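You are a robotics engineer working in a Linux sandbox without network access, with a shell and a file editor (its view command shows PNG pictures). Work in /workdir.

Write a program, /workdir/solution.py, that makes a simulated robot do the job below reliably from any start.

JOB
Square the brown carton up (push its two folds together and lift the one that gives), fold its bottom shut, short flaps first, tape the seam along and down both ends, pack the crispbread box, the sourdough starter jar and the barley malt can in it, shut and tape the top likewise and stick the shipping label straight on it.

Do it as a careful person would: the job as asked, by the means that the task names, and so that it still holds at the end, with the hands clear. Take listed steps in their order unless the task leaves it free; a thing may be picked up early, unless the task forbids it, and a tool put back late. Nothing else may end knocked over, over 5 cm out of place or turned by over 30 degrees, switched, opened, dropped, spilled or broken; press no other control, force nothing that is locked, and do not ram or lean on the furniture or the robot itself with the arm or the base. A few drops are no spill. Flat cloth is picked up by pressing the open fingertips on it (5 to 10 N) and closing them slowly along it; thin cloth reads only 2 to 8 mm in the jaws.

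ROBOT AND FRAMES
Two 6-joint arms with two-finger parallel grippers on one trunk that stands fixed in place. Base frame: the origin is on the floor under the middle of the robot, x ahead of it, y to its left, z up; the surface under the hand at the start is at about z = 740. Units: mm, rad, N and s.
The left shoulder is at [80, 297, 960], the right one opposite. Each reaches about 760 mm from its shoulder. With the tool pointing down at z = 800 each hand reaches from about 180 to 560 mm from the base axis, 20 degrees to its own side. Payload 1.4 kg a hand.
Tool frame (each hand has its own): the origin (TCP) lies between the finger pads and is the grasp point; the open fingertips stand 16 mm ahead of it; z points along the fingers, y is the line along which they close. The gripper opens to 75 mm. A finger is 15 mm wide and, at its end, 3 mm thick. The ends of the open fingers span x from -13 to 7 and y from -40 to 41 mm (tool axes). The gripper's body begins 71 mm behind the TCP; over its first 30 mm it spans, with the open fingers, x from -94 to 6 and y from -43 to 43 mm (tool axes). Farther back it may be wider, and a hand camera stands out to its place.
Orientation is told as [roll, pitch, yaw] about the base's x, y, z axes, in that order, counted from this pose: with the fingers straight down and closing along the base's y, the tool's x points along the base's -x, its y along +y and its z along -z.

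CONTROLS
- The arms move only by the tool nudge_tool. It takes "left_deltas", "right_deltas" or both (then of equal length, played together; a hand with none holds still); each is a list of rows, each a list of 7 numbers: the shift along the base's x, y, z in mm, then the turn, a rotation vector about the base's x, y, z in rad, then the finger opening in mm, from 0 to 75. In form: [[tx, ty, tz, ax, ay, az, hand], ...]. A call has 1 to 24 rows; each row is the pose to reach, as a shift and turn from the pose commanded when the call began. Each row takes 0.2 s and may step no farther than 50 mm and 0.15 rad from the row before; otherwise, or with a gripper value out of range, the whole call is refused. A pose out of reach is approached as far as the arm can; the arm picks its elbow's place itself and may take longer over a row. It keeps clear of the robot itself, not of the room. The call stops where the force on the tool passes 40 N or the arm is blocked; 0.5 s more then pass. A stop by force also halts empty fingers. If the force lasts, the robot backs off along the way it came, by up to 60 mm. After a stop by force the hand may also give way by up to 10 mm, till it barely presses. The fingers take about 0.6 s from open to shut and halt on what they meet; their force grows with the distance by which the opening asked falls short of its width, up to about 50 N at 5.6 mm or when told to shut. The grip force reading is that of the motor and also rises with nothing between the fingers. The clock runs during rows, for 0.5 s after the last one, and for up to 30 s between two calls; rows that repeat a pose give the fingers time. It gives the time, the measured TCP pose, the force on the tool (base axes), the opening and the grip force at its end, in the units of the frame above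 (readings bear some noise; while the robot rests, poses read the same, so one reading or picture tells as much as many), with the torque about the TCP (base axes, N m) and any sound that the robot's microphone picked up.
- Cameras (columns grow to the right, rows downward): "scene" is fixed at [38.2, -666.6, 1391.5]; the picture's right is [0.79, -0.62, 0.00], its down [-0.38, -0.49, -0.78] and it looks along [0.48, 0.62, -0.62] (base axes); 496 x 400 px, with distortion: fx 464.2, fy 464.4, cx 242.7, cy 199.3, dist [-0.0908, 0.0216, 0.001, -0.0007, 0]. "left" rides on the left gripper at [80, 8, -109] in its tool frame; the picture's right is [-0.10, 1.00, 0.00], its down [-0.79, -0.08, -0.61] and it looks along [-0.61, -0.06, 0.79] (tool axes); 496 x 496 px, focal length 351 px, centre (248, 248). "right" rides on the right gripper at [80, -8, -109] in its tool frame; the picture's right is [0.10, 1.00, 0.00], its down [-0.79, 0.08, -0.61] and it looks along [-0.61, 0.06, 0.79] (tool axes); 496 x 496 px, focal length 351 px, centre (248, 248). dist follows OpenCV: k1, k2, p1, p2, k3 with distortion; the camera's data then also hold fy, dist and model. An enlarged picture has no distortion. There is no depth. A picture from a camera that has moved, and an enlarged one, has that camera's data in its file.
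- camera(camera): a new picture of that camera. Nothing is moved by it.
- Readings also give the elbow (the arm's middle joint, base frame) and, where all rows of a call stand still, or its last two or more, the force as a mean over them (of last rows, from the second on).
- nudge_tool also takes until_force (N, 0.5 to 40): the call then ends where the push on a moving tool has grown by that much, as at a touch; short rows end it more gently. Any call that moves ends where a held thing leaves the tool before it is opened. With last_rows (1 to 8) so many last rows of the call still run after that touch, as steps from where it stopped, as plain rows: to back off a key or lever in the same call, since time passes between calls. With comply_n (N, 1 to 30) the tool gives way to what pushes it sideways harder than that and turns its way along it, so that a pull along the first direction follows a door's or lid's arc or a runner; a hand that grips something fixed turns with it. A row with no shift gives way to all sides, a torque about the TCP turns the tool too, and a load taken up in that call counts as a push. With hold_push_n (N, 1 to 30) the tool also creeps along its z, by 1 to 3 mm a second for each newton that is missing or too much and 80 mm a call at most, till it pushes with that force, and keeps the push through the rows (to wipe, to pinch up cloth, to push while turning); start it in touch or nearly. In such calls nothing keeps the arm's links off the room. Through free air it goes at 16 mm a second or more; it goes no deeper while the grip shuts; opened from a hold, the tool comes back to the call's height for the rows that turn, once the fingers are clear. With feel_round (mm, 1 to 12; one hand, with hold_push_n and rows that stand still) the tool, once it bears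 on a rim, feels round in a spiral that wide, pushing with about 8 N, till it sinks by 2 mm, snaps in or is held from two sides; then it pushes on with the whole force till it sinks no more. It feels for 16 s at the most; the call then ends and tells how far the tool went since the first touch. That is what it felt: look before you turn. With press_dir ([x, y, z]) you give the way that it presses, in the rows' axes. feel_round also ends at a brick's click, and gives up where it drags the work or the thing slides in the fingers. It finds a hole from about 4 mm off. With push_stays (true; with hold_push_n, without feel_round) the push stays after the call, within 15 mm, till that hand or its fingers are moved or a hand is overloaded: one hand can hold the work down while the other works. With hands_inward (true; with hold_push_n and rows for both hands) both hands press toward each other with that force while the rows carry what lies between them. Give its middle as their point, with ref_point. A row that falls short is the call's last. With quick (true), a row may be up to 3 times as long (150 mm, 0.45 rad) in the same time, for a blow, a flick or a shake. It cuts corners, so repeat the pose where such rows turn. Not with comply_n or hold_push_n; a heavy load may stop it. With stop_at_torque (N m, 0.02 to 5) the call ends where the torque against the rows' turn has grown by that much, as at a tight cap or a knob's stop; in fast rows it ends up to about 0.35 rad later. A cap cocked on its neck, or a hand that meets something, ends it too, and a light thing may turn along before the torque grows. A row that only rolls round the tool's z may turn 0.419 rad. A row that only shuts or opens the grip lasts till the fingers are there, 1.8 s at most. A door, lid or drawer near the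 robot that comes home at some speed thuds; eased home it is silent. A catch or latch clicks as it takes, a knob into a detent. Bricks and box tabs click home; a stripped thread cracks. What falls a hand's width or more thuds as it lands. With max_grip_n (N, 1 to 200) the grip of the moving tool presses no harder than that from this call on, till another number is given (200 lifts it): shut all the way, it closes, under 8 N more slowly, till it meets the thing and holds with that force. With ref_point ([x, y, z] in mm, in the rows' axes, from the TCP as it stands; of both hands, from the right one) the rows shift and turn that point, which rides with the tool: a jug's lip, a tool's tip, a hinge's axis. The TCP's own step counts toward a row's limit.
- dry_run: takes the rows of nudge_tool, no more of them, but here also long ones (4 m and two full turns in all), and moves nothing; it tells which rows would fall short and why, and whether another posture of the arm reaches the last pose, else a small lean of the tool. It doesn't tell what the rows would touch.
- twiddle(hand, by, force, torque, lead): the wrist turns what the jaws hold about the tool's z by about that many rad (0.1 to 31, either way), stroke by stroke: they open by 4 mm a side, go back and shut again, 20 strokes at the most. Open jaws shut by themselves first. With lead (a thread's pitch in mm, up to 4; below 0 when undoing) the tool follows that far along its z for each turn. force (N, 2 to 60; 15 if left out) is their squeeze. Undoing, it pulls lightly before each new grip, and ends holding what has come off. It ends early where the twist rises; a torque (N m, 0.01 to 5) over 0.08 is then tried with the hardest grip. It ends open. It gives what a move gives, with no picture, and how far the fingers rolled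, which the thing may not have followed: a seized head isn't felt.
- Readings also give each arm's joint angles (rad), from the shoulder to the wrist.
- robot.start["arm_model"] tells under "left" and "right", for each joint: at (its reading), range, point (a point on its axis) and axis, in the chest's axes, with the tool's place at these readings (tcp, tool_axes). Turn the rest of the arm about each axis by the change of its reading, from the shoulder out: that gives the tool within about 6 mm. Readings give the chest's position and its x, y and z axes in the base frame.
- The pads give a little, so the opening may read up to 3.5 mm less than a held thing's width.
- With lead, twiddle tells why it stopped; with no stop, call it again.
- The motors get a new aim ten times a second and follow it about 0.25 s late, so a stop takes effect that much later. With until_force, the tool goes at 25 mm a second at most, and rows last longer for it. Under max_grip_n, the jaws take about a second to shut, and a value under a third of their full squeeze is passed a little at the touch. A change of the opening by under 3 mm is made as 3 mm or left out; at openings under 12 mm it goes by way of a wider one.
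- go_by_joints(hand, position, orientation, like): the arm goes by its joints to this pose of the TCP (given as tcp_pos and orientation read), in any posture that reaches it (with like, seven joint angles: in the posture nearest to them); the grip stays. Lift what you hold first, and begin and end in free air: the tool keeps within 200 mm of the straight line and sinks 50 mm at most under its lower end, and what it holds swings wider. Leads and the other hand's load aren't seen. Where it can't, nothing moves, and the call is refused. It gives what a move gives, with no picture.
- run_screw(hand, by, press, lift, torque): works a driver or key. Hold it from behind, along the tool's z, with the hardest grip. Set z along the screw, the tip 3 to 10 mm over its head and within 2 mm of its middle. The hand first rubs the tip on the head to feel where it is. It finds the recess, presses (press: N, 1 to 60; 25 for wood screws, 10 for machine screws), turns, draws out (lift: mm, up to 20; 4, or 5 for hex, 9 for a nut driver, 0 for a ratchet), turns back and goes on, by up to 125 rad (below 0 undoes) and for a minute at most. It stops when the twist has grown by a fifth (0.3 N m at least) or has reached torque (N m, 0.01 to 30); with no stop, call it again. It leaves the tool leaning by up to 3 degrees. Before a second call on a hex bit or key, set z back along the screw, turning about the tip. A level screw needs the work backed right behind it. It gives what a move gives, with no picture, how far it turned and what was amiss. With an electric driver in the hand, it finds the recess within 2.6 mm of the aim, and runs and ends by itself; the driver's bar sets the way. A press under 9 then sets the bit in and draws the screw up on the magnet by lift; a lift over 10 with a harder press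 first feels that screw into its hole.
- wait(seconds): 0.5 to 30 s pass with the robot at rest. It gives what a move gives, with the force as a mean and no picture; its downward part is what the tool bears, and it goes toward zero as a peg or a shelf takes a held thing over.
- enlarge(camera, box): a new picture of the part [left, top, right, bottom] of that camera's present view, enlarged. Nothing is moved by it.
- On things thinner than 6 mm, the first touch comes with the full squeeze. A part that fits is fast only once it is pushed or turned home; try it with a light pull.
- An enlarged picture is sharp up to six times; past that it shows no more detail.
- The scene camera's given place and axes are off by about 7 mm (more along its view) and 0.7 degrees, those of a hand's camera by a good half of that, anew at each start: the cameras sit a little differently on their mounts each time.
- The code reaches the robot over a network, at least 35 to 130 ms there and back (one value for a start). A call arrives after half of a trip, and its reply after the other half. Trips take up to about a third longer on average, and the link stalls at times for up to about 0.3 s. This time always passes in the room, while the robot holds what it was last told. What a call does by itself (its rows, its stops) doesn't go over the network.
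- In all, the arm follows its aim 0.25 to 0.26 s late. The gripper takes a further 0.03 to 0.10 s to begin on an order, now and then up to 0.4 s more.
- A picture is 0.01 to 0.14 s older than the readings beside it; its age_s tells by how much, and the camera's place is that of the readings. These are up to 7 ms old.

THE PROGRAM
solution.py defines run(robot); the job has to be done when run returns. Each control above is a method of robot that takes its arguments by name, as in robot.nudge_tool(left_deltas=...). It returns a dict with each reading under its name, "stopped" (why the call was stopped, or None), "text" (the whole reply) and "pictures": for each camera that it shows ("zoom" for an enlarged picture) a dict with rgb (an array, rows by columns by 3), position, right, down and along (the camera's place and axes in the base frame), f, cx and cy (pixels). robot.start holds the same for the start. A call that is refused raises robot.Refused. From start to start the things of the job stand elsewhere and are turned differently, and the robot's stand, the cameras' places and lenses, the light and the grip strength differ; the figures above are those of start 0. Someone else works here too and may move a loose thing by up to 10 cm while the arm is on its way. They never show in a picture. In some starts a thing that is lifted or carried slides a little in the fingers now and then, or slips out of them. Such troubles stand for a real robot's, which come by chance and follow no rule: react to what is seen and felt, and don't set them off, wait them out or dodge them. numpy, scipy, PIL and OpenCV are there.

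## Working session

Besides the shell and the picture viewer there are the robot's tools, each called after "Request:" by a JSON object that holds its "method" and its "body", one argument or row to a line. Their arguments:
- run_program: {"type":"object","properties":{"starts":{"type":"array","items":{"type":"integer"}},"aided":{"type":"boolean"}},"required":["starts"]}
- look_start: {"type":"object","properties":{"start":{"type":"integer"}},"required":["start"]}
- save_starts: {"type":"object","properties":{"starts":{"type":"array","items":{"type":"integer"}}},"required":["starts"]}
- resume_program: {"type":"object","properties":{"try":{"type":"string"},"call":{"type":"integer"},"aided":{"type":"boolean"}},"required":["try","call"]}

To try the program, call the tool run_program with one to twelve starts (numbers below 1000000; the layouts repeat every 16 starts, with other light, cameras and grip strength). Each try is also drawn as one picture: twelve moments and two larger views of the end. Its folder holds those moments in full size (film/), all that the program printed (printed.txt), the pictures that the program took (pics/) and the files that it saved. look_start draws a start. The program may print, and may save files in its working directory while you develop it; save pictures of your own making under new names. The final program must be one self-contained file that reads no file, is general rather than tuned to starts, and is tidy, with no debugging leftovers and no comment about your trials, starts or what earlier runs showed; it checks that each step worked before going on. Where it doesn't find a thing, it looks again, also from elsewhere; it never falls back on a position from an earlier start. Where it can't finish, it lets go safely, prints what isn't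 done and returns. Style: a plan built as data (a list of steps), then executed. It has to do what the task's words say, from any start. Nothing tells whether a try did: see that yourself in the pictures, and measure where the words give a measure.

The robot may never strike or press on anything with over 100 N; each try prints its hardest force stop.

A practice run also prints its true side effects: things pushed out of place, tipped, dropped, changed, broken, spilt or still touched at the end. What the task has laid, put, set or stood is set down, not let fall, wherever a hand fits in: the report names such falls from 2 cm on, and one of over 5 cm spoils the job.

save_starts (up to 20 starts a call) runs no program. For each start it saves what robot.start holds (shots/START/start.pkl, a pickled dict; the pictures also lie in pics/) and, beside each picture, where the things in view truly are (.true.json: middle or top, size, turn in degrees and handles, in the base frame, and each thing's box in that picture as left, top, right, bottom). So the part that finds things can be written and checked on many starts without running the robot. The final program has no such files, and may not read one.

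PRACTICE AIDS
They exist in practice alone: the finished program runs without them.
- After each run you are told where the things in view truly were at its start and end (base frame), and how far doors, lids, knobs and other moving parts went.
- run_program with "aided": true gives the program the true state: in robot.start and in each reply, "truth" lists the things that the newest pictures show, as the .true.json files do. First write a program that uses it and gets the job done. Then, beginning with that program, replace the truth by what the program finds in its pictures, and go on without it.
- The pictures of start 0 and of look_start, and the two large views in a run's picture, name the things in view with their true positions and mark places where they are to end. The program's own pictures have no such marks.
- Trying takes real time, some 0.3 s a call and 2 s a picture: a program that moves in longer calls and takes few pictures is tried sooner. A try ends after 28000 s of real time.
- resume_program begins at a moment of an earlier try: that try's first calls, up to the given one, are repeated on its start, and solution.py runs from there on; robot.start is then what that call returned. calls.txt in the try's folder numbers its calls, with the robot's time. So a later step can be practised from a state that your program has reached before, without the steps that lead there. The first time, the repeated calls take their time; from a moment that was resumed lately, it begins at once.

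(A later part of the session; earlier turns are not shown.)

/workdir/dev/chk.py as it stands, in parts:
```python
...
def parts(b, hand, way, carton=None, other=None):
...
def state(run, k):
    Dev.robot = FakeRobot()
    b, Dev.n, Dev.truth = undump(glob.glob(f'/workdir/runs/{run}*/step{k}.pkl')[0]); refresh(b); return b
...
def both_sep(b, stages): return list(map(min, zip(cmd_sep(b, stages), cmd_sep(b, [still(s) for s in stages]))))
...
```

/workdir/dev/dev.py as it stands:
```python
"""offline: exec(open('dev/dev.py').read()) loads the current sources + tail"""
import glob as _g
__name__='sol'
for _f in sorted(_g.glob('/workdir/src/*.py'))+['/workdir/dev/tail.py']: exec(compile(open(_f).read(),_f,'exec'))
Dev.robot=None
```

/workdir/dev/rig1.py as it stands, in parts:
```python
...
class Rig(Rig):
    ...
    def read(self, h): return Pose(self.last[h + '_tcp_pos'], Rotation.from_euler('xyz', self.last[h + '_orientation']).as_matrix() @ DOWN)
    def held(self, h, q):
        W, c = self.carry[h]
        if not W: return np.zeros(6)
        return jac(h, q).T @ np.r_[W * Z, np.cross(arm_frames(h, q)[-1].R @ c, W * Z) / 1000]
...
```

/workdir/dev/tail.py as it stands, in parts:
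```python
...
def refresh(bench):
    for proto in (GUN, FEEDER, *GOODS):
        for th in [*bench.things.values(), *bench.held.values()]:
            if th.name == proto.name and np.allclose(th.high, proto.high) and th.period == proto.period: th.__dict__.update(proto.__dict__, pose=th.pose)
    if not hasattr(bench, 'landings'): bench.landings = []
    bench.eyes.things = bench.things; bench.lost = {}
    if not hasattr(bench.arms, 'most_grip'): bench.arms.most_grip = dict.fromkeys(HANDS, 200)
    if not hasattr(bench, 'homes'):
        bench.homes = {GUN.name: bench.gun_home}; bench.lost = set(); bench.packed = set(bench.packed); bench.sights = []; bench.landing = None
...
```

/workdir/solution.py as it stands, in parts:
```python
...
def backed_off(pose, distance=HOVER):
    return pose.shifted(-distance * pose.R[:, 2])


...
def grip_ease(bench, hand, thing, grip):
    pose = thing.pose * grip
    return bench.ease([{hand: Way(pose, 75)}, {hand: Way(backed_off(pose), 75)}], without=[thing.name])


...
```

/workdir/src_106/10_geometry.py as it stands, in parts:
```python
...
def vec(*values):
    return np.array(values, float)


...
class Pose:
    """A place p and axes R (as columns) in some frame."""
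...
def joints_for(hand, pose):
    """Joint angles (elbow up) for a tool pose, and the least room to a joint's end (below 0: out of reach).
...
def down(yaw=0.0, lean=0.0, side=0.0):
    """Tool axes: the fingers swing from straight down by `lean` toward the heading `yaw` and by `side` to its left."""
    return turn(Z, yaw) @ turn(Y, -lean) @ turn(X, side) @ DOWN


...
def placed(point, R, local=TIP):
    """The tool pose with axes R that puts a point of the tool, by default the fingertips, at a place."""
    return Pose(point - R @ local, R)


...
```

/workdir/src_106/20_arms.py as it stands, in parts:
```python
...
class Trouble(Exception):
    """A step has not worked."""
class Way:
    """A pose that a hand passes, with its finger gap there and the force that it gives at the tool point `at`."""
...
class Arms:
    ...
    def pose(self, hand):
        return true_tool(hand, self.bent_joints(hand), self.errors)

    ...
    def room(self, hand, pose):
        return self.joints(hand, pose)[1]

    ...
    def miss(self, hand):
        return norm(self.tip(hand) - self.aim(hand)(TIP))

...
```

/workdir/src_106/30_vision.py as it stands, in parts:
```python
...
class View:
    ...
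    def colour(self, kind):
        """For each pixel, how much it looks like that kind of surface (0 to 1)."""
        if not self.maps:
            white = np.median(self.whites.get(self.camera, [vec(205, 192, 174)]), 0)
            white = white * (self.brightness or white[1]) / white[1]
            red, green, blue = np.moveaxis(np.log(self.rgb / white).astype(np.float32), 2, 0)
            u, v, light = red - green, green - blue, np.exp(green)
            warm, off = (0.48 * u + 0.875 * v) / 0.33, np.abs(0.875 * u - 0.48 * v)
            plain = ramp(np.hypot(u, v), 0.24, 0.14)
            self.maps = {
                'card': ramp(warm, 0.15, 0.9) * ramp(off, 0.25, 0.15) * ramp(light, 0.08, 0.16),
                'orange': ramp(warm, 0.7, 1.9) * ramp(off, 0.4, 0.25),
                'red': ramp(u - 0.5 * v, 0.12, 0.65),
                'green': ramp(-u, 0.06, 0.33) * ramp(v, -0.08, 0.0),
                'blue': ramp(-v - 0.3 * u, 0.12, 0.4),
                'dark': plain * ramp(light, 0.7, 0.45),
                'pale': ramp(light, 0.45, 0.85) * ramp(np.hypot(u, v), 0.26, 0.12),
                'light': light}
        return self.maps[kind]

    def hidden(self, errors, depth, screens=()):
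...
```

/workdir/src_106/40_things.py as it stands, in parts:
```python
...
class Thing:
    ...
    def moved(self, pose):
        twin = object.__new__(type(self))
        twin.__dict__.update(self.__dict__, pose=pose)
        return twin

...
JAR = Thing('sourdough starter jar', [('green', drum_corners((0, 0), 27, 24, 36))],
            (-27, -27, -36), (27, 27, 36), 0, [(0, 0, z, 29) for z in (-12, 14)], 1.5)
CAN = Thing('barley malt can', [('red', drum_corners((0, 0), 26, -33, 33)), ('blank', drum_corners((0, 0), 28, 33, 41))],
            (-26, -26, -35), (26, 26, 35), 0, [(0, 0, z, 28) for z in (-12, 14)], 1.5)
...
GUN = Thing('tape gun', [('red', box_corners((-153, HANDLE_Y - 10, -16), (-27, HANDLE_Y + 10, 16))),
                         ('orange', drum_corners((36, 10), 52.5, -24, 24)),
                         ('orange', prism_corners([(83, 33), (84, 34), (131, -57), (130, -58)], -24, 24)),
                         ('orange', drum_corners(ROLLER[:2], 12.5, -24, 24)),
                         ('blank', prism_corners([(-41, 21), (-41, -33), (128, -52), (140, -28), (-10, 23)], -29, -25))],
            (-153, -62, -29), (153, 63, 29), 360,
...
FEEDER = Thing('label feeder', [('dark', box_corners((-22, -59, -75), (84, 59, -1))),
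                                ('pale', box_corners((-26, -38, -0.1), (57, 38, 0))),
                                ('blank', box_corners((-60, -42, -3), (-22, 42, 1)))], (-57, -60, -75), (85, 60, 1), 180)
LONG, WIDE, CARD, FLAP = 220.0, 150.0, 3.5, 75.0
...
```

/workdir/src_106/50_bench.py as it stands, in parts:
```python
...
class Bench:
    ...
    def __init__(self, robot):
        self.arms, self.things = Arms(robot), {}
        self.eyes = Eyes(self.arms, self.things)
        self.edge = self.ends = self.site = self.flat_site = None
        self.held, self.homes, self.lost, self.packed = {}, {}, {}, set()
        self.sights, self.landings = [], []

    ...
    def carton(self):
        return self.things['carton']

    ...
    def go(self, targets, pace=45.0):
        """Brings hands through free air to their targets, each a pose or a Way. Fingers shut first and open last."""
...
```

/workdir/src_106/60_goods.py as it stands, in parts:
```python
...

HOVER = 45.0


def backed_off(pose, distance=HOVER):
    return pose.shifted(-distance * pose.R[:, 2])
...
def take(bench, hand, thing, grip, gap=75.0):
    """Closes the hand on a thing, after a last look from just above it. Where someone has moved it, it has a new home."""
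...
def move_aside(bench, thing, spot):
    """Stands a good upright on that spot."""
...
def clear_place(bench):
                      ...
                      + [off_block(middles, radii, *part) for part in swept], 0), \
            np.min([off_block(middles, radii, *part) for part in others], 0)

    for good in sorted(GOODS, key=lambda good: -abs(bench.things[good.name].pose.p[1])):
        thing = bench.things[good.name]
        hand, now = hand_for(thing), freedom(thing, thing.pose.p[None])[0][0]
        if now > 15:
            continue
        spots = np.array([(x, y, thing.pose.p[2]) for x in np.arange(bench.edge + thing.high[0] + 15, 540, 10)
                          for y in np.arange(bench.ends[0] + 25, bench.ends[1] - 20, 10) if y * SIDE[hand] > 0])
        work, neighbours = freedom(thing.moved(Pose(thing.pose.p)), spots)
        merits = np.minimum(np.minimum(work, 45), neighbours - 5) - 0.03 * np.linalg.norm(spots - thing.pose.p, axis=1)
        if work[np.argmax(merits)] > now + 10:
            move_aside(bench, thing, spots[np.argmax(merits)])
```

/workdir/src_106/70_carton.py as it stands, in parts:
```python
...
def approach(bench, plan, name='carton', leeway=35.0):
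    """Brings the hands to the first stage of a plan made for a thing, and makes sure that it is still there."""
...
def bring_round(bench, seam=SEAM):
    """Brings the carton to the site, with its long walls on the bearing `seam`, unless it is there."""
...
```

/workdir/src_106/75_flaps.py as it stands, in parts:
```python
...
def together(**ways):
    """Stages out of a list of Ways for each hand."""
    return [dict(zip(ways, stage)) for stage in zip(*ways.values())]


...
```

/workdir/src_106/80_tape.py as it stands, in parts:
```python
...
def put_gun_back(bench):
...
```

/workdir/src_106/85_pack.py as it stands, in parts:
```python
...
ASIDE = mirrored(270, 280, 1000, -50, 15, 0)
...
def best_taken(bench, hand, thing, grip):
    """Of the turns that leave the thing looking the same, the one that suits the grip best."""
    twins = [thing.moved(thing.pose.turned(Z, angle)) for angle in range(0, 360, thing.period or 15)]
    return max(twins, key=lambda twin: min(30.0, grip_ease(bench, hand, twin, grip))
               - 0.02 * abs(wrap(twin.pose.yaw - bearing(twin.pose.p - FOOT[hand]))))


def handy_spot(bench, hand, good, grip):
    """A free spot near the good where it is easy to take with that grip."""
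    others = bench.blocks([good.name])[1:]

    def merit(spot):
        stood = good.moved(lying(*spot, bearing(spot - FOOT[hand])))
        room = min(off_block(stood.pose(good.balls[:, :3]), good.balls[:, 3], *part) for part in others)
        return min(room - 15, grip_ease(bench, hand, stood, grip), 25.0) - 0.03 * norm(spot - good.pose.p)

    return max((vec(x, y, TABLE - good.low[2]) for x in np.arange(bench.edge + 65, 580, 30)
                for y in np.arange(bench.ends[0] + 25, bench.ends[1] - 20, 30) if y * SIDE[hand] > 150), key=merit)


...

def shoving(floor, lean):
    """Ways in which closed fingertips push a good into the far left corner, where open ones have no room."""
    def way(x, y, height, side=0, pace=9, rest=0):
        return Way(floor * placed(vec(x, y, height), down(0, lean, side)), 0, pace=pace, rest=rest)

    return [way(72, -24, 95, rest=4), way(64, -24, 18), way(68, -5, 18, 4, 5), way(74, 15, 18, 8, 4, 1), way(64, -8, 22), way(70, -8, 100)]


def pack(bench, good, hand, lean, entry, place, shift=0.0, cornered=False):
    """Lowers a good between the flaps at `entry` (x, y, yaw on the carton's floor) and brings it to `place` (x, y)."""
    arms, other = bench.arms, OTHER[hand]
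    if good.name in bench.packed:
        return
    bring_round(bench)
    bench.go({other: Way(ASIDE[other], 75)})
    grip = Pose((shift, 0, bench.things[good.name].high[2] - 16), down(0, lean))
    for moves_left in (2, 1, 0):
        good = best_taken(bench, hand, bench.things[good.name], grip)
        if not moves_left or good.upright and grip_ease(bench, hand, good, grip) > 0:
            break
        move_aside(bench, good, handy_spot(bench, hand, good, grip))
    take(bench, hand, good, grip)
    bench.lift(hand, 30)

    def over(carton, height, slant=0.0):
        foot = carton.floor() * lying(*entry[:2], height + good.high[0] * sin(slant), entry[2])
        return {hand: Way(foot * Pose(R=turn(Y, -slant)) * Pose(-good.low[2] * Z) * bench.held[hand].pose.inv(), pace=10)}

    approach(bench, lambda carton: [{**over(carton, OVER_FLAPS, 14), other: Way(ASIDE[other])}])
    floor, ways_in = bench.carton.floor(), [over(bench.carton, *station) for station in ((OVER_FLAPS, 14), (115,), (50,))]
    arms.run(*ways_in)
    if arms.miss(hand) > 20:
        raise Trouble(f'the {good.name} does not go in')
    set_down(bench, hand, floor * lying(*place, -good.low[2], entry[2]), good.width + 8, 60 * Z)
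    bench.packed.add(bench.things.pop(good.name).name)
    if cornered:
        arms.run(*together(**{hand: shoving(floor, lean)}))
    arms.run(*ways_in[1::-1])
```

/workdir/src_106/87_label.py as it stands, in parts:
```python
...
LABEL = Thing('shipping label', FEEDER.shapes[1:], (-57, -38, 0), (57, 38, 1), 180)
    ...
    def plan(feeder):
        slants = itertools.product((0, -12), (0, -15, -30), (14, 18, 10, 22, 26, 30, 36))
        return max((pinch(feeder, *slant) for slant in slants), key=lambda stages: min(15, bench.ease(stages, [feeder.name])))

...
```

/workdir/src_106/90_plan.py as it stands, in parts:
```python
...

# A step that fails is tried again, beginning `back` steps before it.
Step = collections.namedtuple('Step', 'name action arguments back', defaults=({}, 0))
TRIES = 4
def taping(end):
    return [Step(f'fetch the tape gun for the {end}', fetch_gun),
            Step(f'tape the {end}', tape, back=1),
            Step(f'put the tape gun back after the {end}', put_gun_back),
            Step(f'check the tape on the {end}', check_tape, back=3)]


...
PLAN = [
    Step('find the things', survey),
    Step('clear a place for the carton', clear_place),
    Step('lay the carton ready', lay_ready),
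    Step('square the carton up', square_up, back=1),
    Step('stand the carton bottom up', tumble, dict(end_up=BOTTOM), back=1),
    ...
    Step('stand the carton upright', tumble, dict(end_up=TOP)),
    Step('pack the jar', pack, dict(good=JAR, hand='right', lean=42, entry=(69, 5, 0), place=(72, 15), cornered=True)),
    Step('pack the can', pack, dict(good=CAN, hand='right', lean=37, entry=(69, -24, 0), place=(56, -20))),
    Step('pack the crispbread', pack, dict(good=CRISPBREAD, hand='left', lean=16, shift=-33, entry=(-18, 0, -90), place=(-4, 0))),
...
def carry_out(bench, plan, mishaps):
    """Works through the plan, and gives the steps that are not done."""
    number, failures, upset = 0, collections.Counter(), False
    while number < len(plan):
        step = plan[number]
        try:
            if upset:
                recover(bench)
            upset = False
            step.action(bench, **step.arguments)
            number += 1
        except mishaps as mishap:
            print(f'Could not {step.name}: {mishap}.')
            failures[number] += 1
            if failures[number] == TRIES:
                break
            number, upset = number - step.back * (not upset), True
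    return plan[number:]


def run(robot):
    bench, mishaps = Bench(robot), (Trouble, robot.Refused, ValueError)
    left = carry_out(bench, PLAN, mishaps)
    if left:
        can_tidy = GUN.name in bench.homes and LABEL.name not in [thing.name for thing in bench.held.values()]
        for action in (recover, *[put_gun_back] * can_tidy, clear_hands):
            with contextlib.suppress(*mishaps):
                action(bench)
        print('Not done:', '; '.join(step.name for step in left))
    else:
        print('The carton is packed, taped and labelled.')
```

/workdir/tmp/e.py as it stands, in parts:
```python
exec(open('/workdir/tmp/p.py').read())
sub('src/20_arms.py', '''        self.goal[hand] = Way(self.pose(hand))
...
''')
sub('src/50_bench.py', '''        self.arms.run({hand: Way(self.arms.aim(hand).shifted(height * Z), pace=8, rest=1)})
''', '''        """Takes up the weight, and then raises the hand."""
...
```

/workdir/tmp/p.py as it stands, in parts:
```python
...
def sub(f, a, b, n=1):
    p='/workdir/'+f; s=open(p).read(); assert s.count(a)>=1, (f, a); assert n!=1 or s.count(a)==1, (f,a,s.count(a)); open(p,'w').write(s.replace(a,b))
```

```bash
cd /workdir && dev/build >/dev/null && cat > tmp/t9.py <<'E'
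exec(open('/workdir/dev/chk.py').read())
b = state('105_start18', 13); Dev.arms = b.arms; Dev.mock = True
floor = b.carton.floor(); print(floor.p, floor.yaw, b.things[FEEDER.name].pose.p)
sh = shoving(floor, 42)
res = []
for x in (0, 30, 60):
  for z in (30, 60):
    for yaw in (-90, -60, -30, 0):
      for lean in (0, 15, 30, 45):
        for side in (0, -20, -40):
            w = Way(floor * placed(vec(x, 81, z), down(yaw, lean, side)), 0)
            p = parts(b, 'left', w, b.carton)
            if p[0] < 0.15: continue
            sep = min(both_sep(b, [{'left': w, 'right': s} for s in sh]))
            res.append((min(sep - 10, p[1] * 3 + 15, p[2], p[3], 100 * p[0]), x, z, yaw, lean, side, round(p[0], 2), round(p[1]), round(p[2]), round(p[3]), sep))
for r in sorted(res, reverse=True)[:14]: print(r)
for x in (30, 60): print([r for r in sorted(res, reverse=True) if r[1] == x][:4])
# jar near the robot
for spot in ((247, -294), (291, -310), (293, -331), (270, -330), (247, -400)):
    good = JAR.moved(Pose((*spot, 776))); b.things[JAR.name] = good
    grip = Pose((0, 0, 20), down(0, 42)); g = best_taken(b, 'right', good, grip)
    print(spot, g.pose.yaw, grip_ease(b, 'right', g, grip), [np.round(parts(b, 'right', Way(p, 75))[:5], 2) for p in (g.pose * grip, backed_off(g.pose * grip))], joints_for('right', g.pose * grip)[0].round(2))
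E
python3 tmp/t9.py; grep -n "nudge\|camera" runs/106_start109/calls.txt | sed -n 245,275p | tr '\n' ';'; ls runs/106_start109/pics | grep png | tail -32 | tr '\n' ' '
```

```text
[453.4  34.8 748. ] 31.92787302668525 [556.1 316.9 815. ]
(np.float64(46.06417777247577), 30, 30, 0, 0, -40, np.float64(0.91), 12, 46, 133, 59)
(46, 0, 30, 0, 0, -40, np.float64(0.8), 12, 46, 108, 56)
(np.float64(45.959768446775456), 30, 30, 0, 15, -40, np.float64(0.73), 12, 46, 114, 57)
(np.float64(45.95976844677534), 0, 30, 0, 15, -40, np.float64(0.64), 12, 46, 88, 56)
(np.float64(45.65365579267575), 30, 30, 0, 30, -40, np.float64(0.58), 12, 46, 101, 57)
(np.float64(45.65365579267575), 0, 30, 0, 30, -40, np.float64(0.5), 12, 46, 75, 59)
(45, 60, 30, 0, 30, -40, np.float64(0.67), 12, 46, 126, 55)
(45, 60, 30, -30, 30, -40, np.float64(0.93), 13, 46, 154, 55)
(44, 60, 30, 0, 15, -40, np.float64(0.83), 12, 46, 139, 54)
(42, 60, 60, -30, 45, -40, np.float64(0.71), 17, 67, 147, 52)
(42, 60, 60, -30, 30, -40, np.float64(0.93), 13, 75, 154, 52)
(41, 60, 60, 0, 45, -40, np.float64(0.54), 12, 67, 121, 51)
(41, 60, 60, 0, 30, -40, np.float64(0.68), 12, 76, 126, 51)
(41, 60, 60, 0, 15, -40, np.float64(0.85), 12, 76, 140, 51)
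[(np.float64(46.06417777247577), 30, 30, 0, 0, -40, np.float64(0.91), 12, 46, 133, 59), (np.float64(45.959768446775456), 30, 30, 0, 15, -40, np.float64(0.73), 12, 46, 114, 57), (np.float64(45.65365579267575), 30, 30, 0, 30, -40, np.float64(0.58), 12, 46, 101, 57), (39, 30, 60, -30, 45, -40, np.float64(0.61), 17, 67, 122, 49)]
[(45, 60, 30, 0, 30, -40, np.float64(0.67), 12, 46, 126, 55), (45, 60, 30, -30, 30, -40, np.float64(0.93), 13, 46, 154, 55), (44, 60, 30, 0, 15, -40, np.float64(0.83), 12, 46, 139, 54), (42, 60, 60, -30, 45, -40, np.float64(0.71), 17, 67, 147, 52)]
(247, -294) 75.0 14.069194188085763 [array([ 0.3, 99. , -3.2, 21.5, 99. ]), array([ 0.1, 99. ,  6.5, 14.6, 99. ])] [-0.4  0.1  2.7  0.5  0.8 -1.8]
(291, -310) 59.99999999999999 45.509246320993356 [array([ 0.4, 99. , -6.7, 48.5, 99. ]), array([ 0.5, 99. ,  8.8, 45.5, 99. ])] [-0.4  0.1  2.6  0.3  0.8 -1.4]
(293, -331) -75.00000000000003 53.789865937039124 [array([ 0.5, 99. , -3.2, 67.5, 99. ]), array([ 0.4, 99. ,  6.5, 60. , 99. ])] [0.2 0.1 2.6 0.4 2.3 1.5]
(270, -330) -75.00000000000003 37.16989365496444 [array([ 0.4, 99. , -3.2, 44.5, 99. ]), array([ 0.3, 99. ,  6.5, 37.2, 99. ])] [0.2 0.1 2.6 0.4 2.3 1.5]
(247, -400) -75.00000000000003 8.529094925257684 [array([ 0.2, 99. , -3.2, 21.5, 99. ]), array([ 0.3, 99. ,  6.5, 14.6, 99. ])] [-0.1 -0.1  2.9  0.1  2.2  1.1]
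279:279 480.4 s nudge_tool;280:280 480.5 s camera;282:282 485.7 s nudge_tool;283:283 485.8 s camera;284:284 485.9 s camera;286:286 490.3 s nudge_tool;287:287 495.6 s nudge_tool;288:288 495.7 s camera;289:289 495.8 s camera;291:291 497.6 s nudge_tool;292:292 498.4 s nudge_tool;293:293 504.0 s nudge_tool;294:294 509.6 s nudge_tool;295:295 513.6 s nudge_tool;296:296 515.0 s nudge_tool;297:297 521.0 s nudge_tool;298:298 521.1 s camera;299:299 521.1 s camera;301:301 523.6 s nudge_tool;302:302 528.0 s nudge_tool;303:303 528.0 s camera;304:304 528.1 s camera;306:306 531.0 s nudge_tool;307:307 534.3 s nudge_tool;308:308 540.5 s nudge_tool;309:309 542.6 s nudge_tool;310:310 542.7 s camera;311:311 542.8 s camera;313:313 546.1 s nudge_tool;314:314 551.7 s nudge_tool;315:315 552.5 s nudge_tool;330_left.png 331_right.png 332_zoom.png 341_left.png 342_right.png 343_zoom.png 346_left.png 347_right.png 348_zoom.png 353_left.png 354_right.png 355_zoom.png 361_right.png 362_zoom.png 378_left.png 379_right.png 380_zoom.png 386_right.png 387_zoom.png 402_left.png 403_right.png 404_zoom.png 410_right.png 411_zoom.png 426_left.png 427_right.png 428_zoom.png 432_right.png 433_zoom.png 448_left.png 449_right.png 450_zoom.png 
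```

View /workdir/runs/106_start109/film.png

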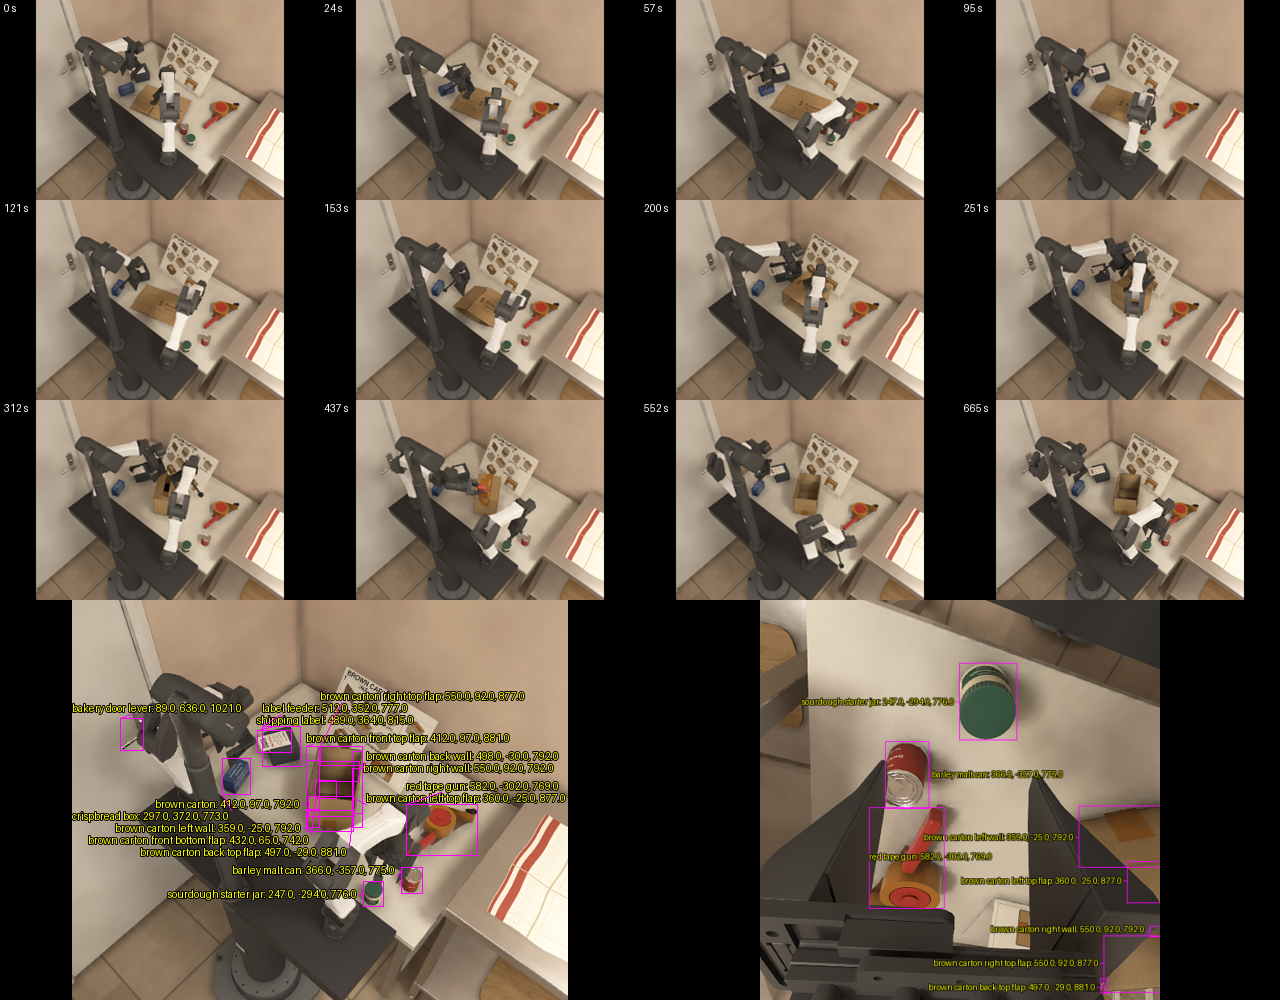

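```bash
cd /workdir && cat > tmp/e1.py <<'E'
exec(open('/workdir/tmp/p.py').read())
sub('src/30_vision.py', """            self.maps = {
                'card'""", """            maps = {
                'card'""")
sub('src/30_vision.py', """                'light': light}
        return self.maps[kind]""", """                'light': light}
            self.maps = {name: values.astype(np.float16) for name, values in maps.items()}
        return self.maps[kind].astype(np.float32)""")
sub('src/85_pack.py', '''def shoving(floor, lean):
    """Ways in which closed fingertips push a good into the far left corner, where open ones have no room."""
    def way(x, y, height, side=0, pace=9, rest=0):
        return Way(floor * placed(vec(x, y, height), down(0, lean, side)), 0, pace=pace, rest=rest)

    return [way(72, -24, 95, rest=4), way(64, -24, 18), way(68, -5, 18, 4, 5), way(74, 15, 18, 8, 4, 1), way(64, -8, 22), way(70, -8, 100)]


def pack(bench, good, hand, lean, entry, place, shift=0.0, cornered=False):''', '''def corner_jar(bench):
    """Closed fingertips push the jar into the far left corner, where open ones have no room; the left hand backs the wall."""
    def inside(x, y, height, lean=42, side=0, pace=10, rest=0):
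        return {'right': Way(bench.carton.floor() * placed(vec(x, y, height), down(0, lean, side)), 0, pace=pace, rest=rest)}

    def backing(out, pace=12):
        return {'left': Way(bench.carton.floor() * placed(vec(62, WIDE / 2 + CARD + out, 45), down(-15, 25, -40)), 0, pace=pace)}

    if CAN.name in bench.packed:
        return
    bring_round(bench)
    approach(bench, lambda carton: [{**inside(74, -8, 243, 56), 'left': Way(ASIDE['left'], 75)}])
    bench.go(backing(35))
    bench.arms.run(backing(10), backing(1.5, 4), inside(78, -16, 160), inside(72, -24, 95), inside(64, -24, 18),
                   inside(68, -5, 18, side=4, pace=5), inside(74, 16, 18, side=8, pace=4, rest=2))
    if bench.arms.miss('right') > 20:
        raise Trouble('the jar does not go into the corner')
    bench.arms.run(inside(64, -8, 22), inside(70, -8, 100), inside(78, -8, 160), inside(74, -8, 243, 56), backing(40))


def pack(bench, good, hand, lean, entry, place, shift=0.0):''')
sub('src/85_pack.py', """    if cornered:
        arms.run(*together(**{hand: shoving(floor, lean)}))
""", "")
sub('src/85_pack.py', """        if not moves_left or good.upright and grip_ease(bench, hand, good, grip) > 0:
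            break
        move_aside(bench, good, handy_spot(bench, hand, good, grip))
    take(bench, hand, good, grip)
""", """        if not moves_left or good.upright and good.name not in bench.awkward and grip_ease(bench, hand, good, grip) > 0:
            break
        bench.awkward.discard(good.name)
        move_aside(bench, good, handy_spot(bench, hand, good, grip))
    bench.awkward.add(good.name)
    take(bench, hand, good, grip)
    bench.awkward.discard(good.name)
""")
sub('src/85_pack.py', "np.arange(bench.edge + 65, 580, 30)", "np.arange(max(bench.edge + 65, NEAREST), 580, 30)")
sub('src/60_goods.py', "HOVER = 45.0\n", "HOVER = 45.0\n# Nearer to the robot than this, a leaning hand has no room to take a thing.\nNEAREST = 280.0\n")
sub('src/60_goods.py', "np.arange(bench.edge + thing.high[0] + 15, 540, 10)", "np.arange(max(bench.edge + thing.high[0] + 15, NEAREST), 540, 10)")
sub('src/50_bench.py', "self.held, self.homes, self.lost, self.packed = {}, {}, {}, set()", "self.held, self.homes, self.lost, self.packed, self.awkward = {}, {}, {}, set(), set()")
sub('src/90_plan.py', """place=(72, 15), cornered=True)),
    Step('pack the can', pack, dict(good=CAN, hand='right', lean=37, entry=(69, -24, 0), place=(56, -20))),""", """place=(72, 15))),
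    Step('push the jar into the corner', corner_jar),
    Step('pack the can', pack, dict(good=CAN, hand='right', lean=37, entry=(69, -24, 0), place=(56, -20)), back=1),""")
sub('src/90_plan.py', """# A step that fails is tried again, beginning `back` steps before it.
Step = collections.namedtuple('Step', 'name action arguments back', defaults=({}, 0))""", """# A step that fails is tried again, beginning `back` steps before it. The job goes on without a step that is not `needed`.
Step = collections.namedtuple('Step', 'name action arguments back needed', defaults=({}, 0, True))""")
sub('src/90_plan.py', "after the {end}', put_gun_back),", "after the {end}', put_gun_back, needed=end != 'top'),")
sub('src/90_plan.py', """    number, failures, upset = 0, collections.Counter(), False""", """    number, failures, skipped, upset = 0, collections.Counter(), [], False""")
sub('src/90_plan.py', """            if failures[number] == TRIES:
                break
            number, upset = number - step.back * (not upset), True
    return plan[number:]
""", """            if failures[number] < TRIES:
                number -= step.back * (not upset)
            elif step.needed or bench.held:
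                break
            else:
                skipped.append(step)
                bench.lost.clear()
                number += 1
            upset = True
    return skipped + plan[number:]


def put_tool_down(bench):
    if any(thing.name == GUN.name for thing in bench.held.values()):
        put_gun_back(bench)
""")
sub('src/90_plan.py', """(Trouble, robot.Refused, ValueError)
    left = carry_out(bench, PLAN, mishaps)
    if left:
        can_tidy = GUN.name in bench.homes and LABEL.name not in [thing.name for thing in bench.held.values()]
        for action in (recover, *[put_gun_back] * can_tidy, clear_hands):""", """(Trouble, robot.Refused, ValueError, LookupError)
    left = carry_out(bench, PLAN, mishaps)
    if left:
        for action in (recover, put_tool_down, clear_hands):""")
sub('dev/tail.py', "    if not hasattr(bench, 'landings'): bench.landings = []\n", "    if not hasattr(bench, 'landings'): bench.landings = []\n    if not hasattr(bench, 'awkward'): bench.awkward = set()\n")
E
python3 tmp/e1.py; grep -n "together" src/*.py; cat dev/dry.py | head -70
```

```text
src/20_arms.py:392:        """Stages that bring the hands to their target poses: together if that is safe, else in turn."""
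src/70_carton.py:119:    """Pushes the folds together till the right one comes up, and gives the stages that follow."""
src/75_flaps.py:35:def together(**ways):
src/75_flaps.py:43:    arms.run(*together(**{hand: pressing for hand, (_, pressing, _) in pinches.items()}))
src/75_flaps.py:46:    arms.run(*together(**{hand: leaving for hand, (_, _, leaving) in pinches.items()}))
src/75_flaps.py:56:    bench.arms.run(*approach(bench, lambda carton: together(**{hand: ways[0] for hand, ways in pinches(carton).items()}))[1:])
src/75_flaps.py:104:    arms.run(*together(**{hand: pushes, other: bracing(pin, pushes)})[1:])
src/75_flaps.py:125:        return together(**{first: pushes, second: stops})
src/75_flaps.py:147:        return together(right=near(carton)[0], left=far + [on_far_flap(carton, *station) for station in SHORT_FOLD])
src/75_flaps.py:160:    arms.run(*together(right=ways, left=bracing(pin, ways))[1:-2])
src/75_flaps.py:163:            arms.run(*together(right=[push], left=bracing(pin, [push])))
src/75_flaps.py:166:    arms.run(*together(right=ways[-2:]))
"""dry.py LAYOUT [-v]: the whole plan against an ideal robot, without vision"""
import sys, json, glob, os
exec(open('/workdir/dev/dev.py').read())
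S = int(sys.argv[1]); start = pickle.load(open(f'/workdir/shots/{S}/start.pkl', 'rb'))
class Robot:
    class Refused(Exception): pass
    def __init__(s):
        s.start = start; s.r = dict(start); s.t = 0; s.pics = 0
        s.c = {h: Pose(start[h + '_tcp_pos'], Rotation.from_euler('xyz', start[h + '_orientation']).as_matrix() @ DOWN) for h in SIDE}
    def out(s, text=''):
        for h in SIDE:
            P = s.c[h]; s.r[h + '_tcp_pos'] = list(P.p); s.r[h + '_orientation'] = list(Rotation.from_matrix(P.R @ DOWN).as_euler('xyz'))
        s.r['clock'] = round(s.t, 1)
        return {**s.r, 'stopped': None, 'text': text, 'pictures': {**start['pictures'], 'zoom': start['pictures']['scene']}}
    def nudge_tool(s, **k):
        for h in SIDE:
            rows = k.get(h + '_deltas')
            if rows:
                assert len(rows) <= 24; c = s.c[h]; prev = c
                for r in rows:
                    P = Pose(c.p + r[:3], from_rotvec(r[3:6]) @ c.R); d = prev.gap_to(P); assert d[0] <= 50 and d[1] <= 0.15 and 0 <= r[6] <= 75, (d, r); prev = P
                s.c[h] = P; s.r[h + '_finger_gap'] = r[6]; n = len(rows)
        s.t += 0.2 * n + 0.6; Dev.arms.heard += 'rip '; return s.out()
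    def enlarge(s, **k): s.pics += 1; return s.out()
    camera = enlarge
Dev.mock = True; Dev.sheets = False
Arms.pose = lambda self, hand: self.goal[hand].pose
def _m(self, thing, views, rivals=None):
    t = thing.moved(thing.pose); t.match = 0.9
    if rivals: rivals(t)
    return t
Bench.measure = _m; Bench.grips = lambda *a: True; Bench.look_in_hand = lambda self, hand, cameras: (self.views(self.held[hand], cameras), self.held[hand])[1]
PINCHED = 1.0; Arms.opening = lambda self, hand: max(0.3, self.gap[hand])
truth = {}
for f in glob.glob(f'/workdir/shots/{S}/pics/*.true.json'):
    d = json.load(open(f)); d = d['things'] if isinstance(d, dict) else d
    for t in d:
        if 'centre' in t: truth[t['name']] = t
def fake_survey(b):
    for poses in (LOOKOUT, HOME, *[mirrored(*p) for p in POSTURES], HOME): b.go({h: Way(p, 75) for h, p in poses.items()})
    if len(sys.argv) > 2: b.arms.errors[[6, 24]] = float(sys.argv[2])
    src = sorted(glob.glob(f'/workdir/runs/*_start{S}/step1.pkl') + glob.glob(f'/workdir/runs/*_start{S + 16}/step1.pkl'))
    if src:
        keep = Dev.n; o = undump(src[-1])[0]; refresh(o); b.things, b.edge, b.ends, b.site, b.homes = o.things, o.edge, o.ends, o.site, o.homes
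        c = b.things['carton']; b.things['carton'] = Carton().posed(c.pose, c.fold)
    else:
        for g in GOODS: b.put(g.moved(lying(*truth[g.name]['centre'], truth[g.name]['yaw'])))
        l = truth['shipping label']; b.put(FEEDER.moved(lying(*l['centre'], l['yaw'] + 90)))
        g = truth.get('red tape gun') or print('Error: no gun') or dict(centre=(640, -380, 769), yaw=0); b.put(GUN.moved(lying(*g['centre'][:2], 769, g['yaw'])))
        x, y, yaw = FLATS[S]; b.put(Carton().posed(lying(x, y, 746, yaw)))
        feet = np.vstack([t.footprint() for t in b.things.values()]); b.ends = feet[:, 1].min(), feet[:, 1].max(); b.edge = float(np.clip(feet[:, 0].min() - 25, 210, 355))
        b.site = vec(450, 0, TABLE); b.homes[GUN.name] = b.things[GUN.name].pose
FLATS = {0:(515,76,-87), 1:(429,75,-115), 2:(470,-18,-100), 3:(464,-20,-77), 4:(445,0,-90), 5:(419,16,-85), 6:(488,-128,-72), 7:(469,-65,-75), 8:(457,34,-50), 9:(495,0,-90), 10:(571,171,6), 11:(536,94,-26), 12:(451,-31,-157), 13:(407,51,-76), 14:(528,-110,-20), 15:(489,104,-83)}
os.makedirs(f'/workdir/tmp/mock{S}', exist_ok=True); os.chdir(f'/workdir/tmp/mock{S}'); so = sys.stdout; r = Robot(); t0 = time.process_time()
try: dev_plan(r, plan=[Step('survey', fake_survey)] + PLAN[1:])
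finally:
    sys.stdout = so; print('dry', S, 'calls', Dev.n, 'pictures', r.pics, 'sim s', round(r.t), 'cpu', round(time.process_time() - t0))
    print(''.join(l[:200].rstrip() + '\n' for l in open('log.txt') if re.search('least|TROUBLE [0-9]|Error|FAILED|File|line', l) or '-v' in sys.argv and l.startswith('==')), end='')
```

```bash
cd /workdir && dev/build && (for k in 13 7; do timeout 280 python3 dev/dry.py $k 2>&1 | tail -8 & done; wait)
```

```text
2749 lines
dry 7 calls 533 pictures 142 sim s 883 cpu 33
   least room step 4 0.11 r J4
dry 13 calls 552 pictures 146 sim s 917 cpu 37
Error: no gun
   least room step 4 0.11 r J4
   least room step 22 0.10 l J4
```

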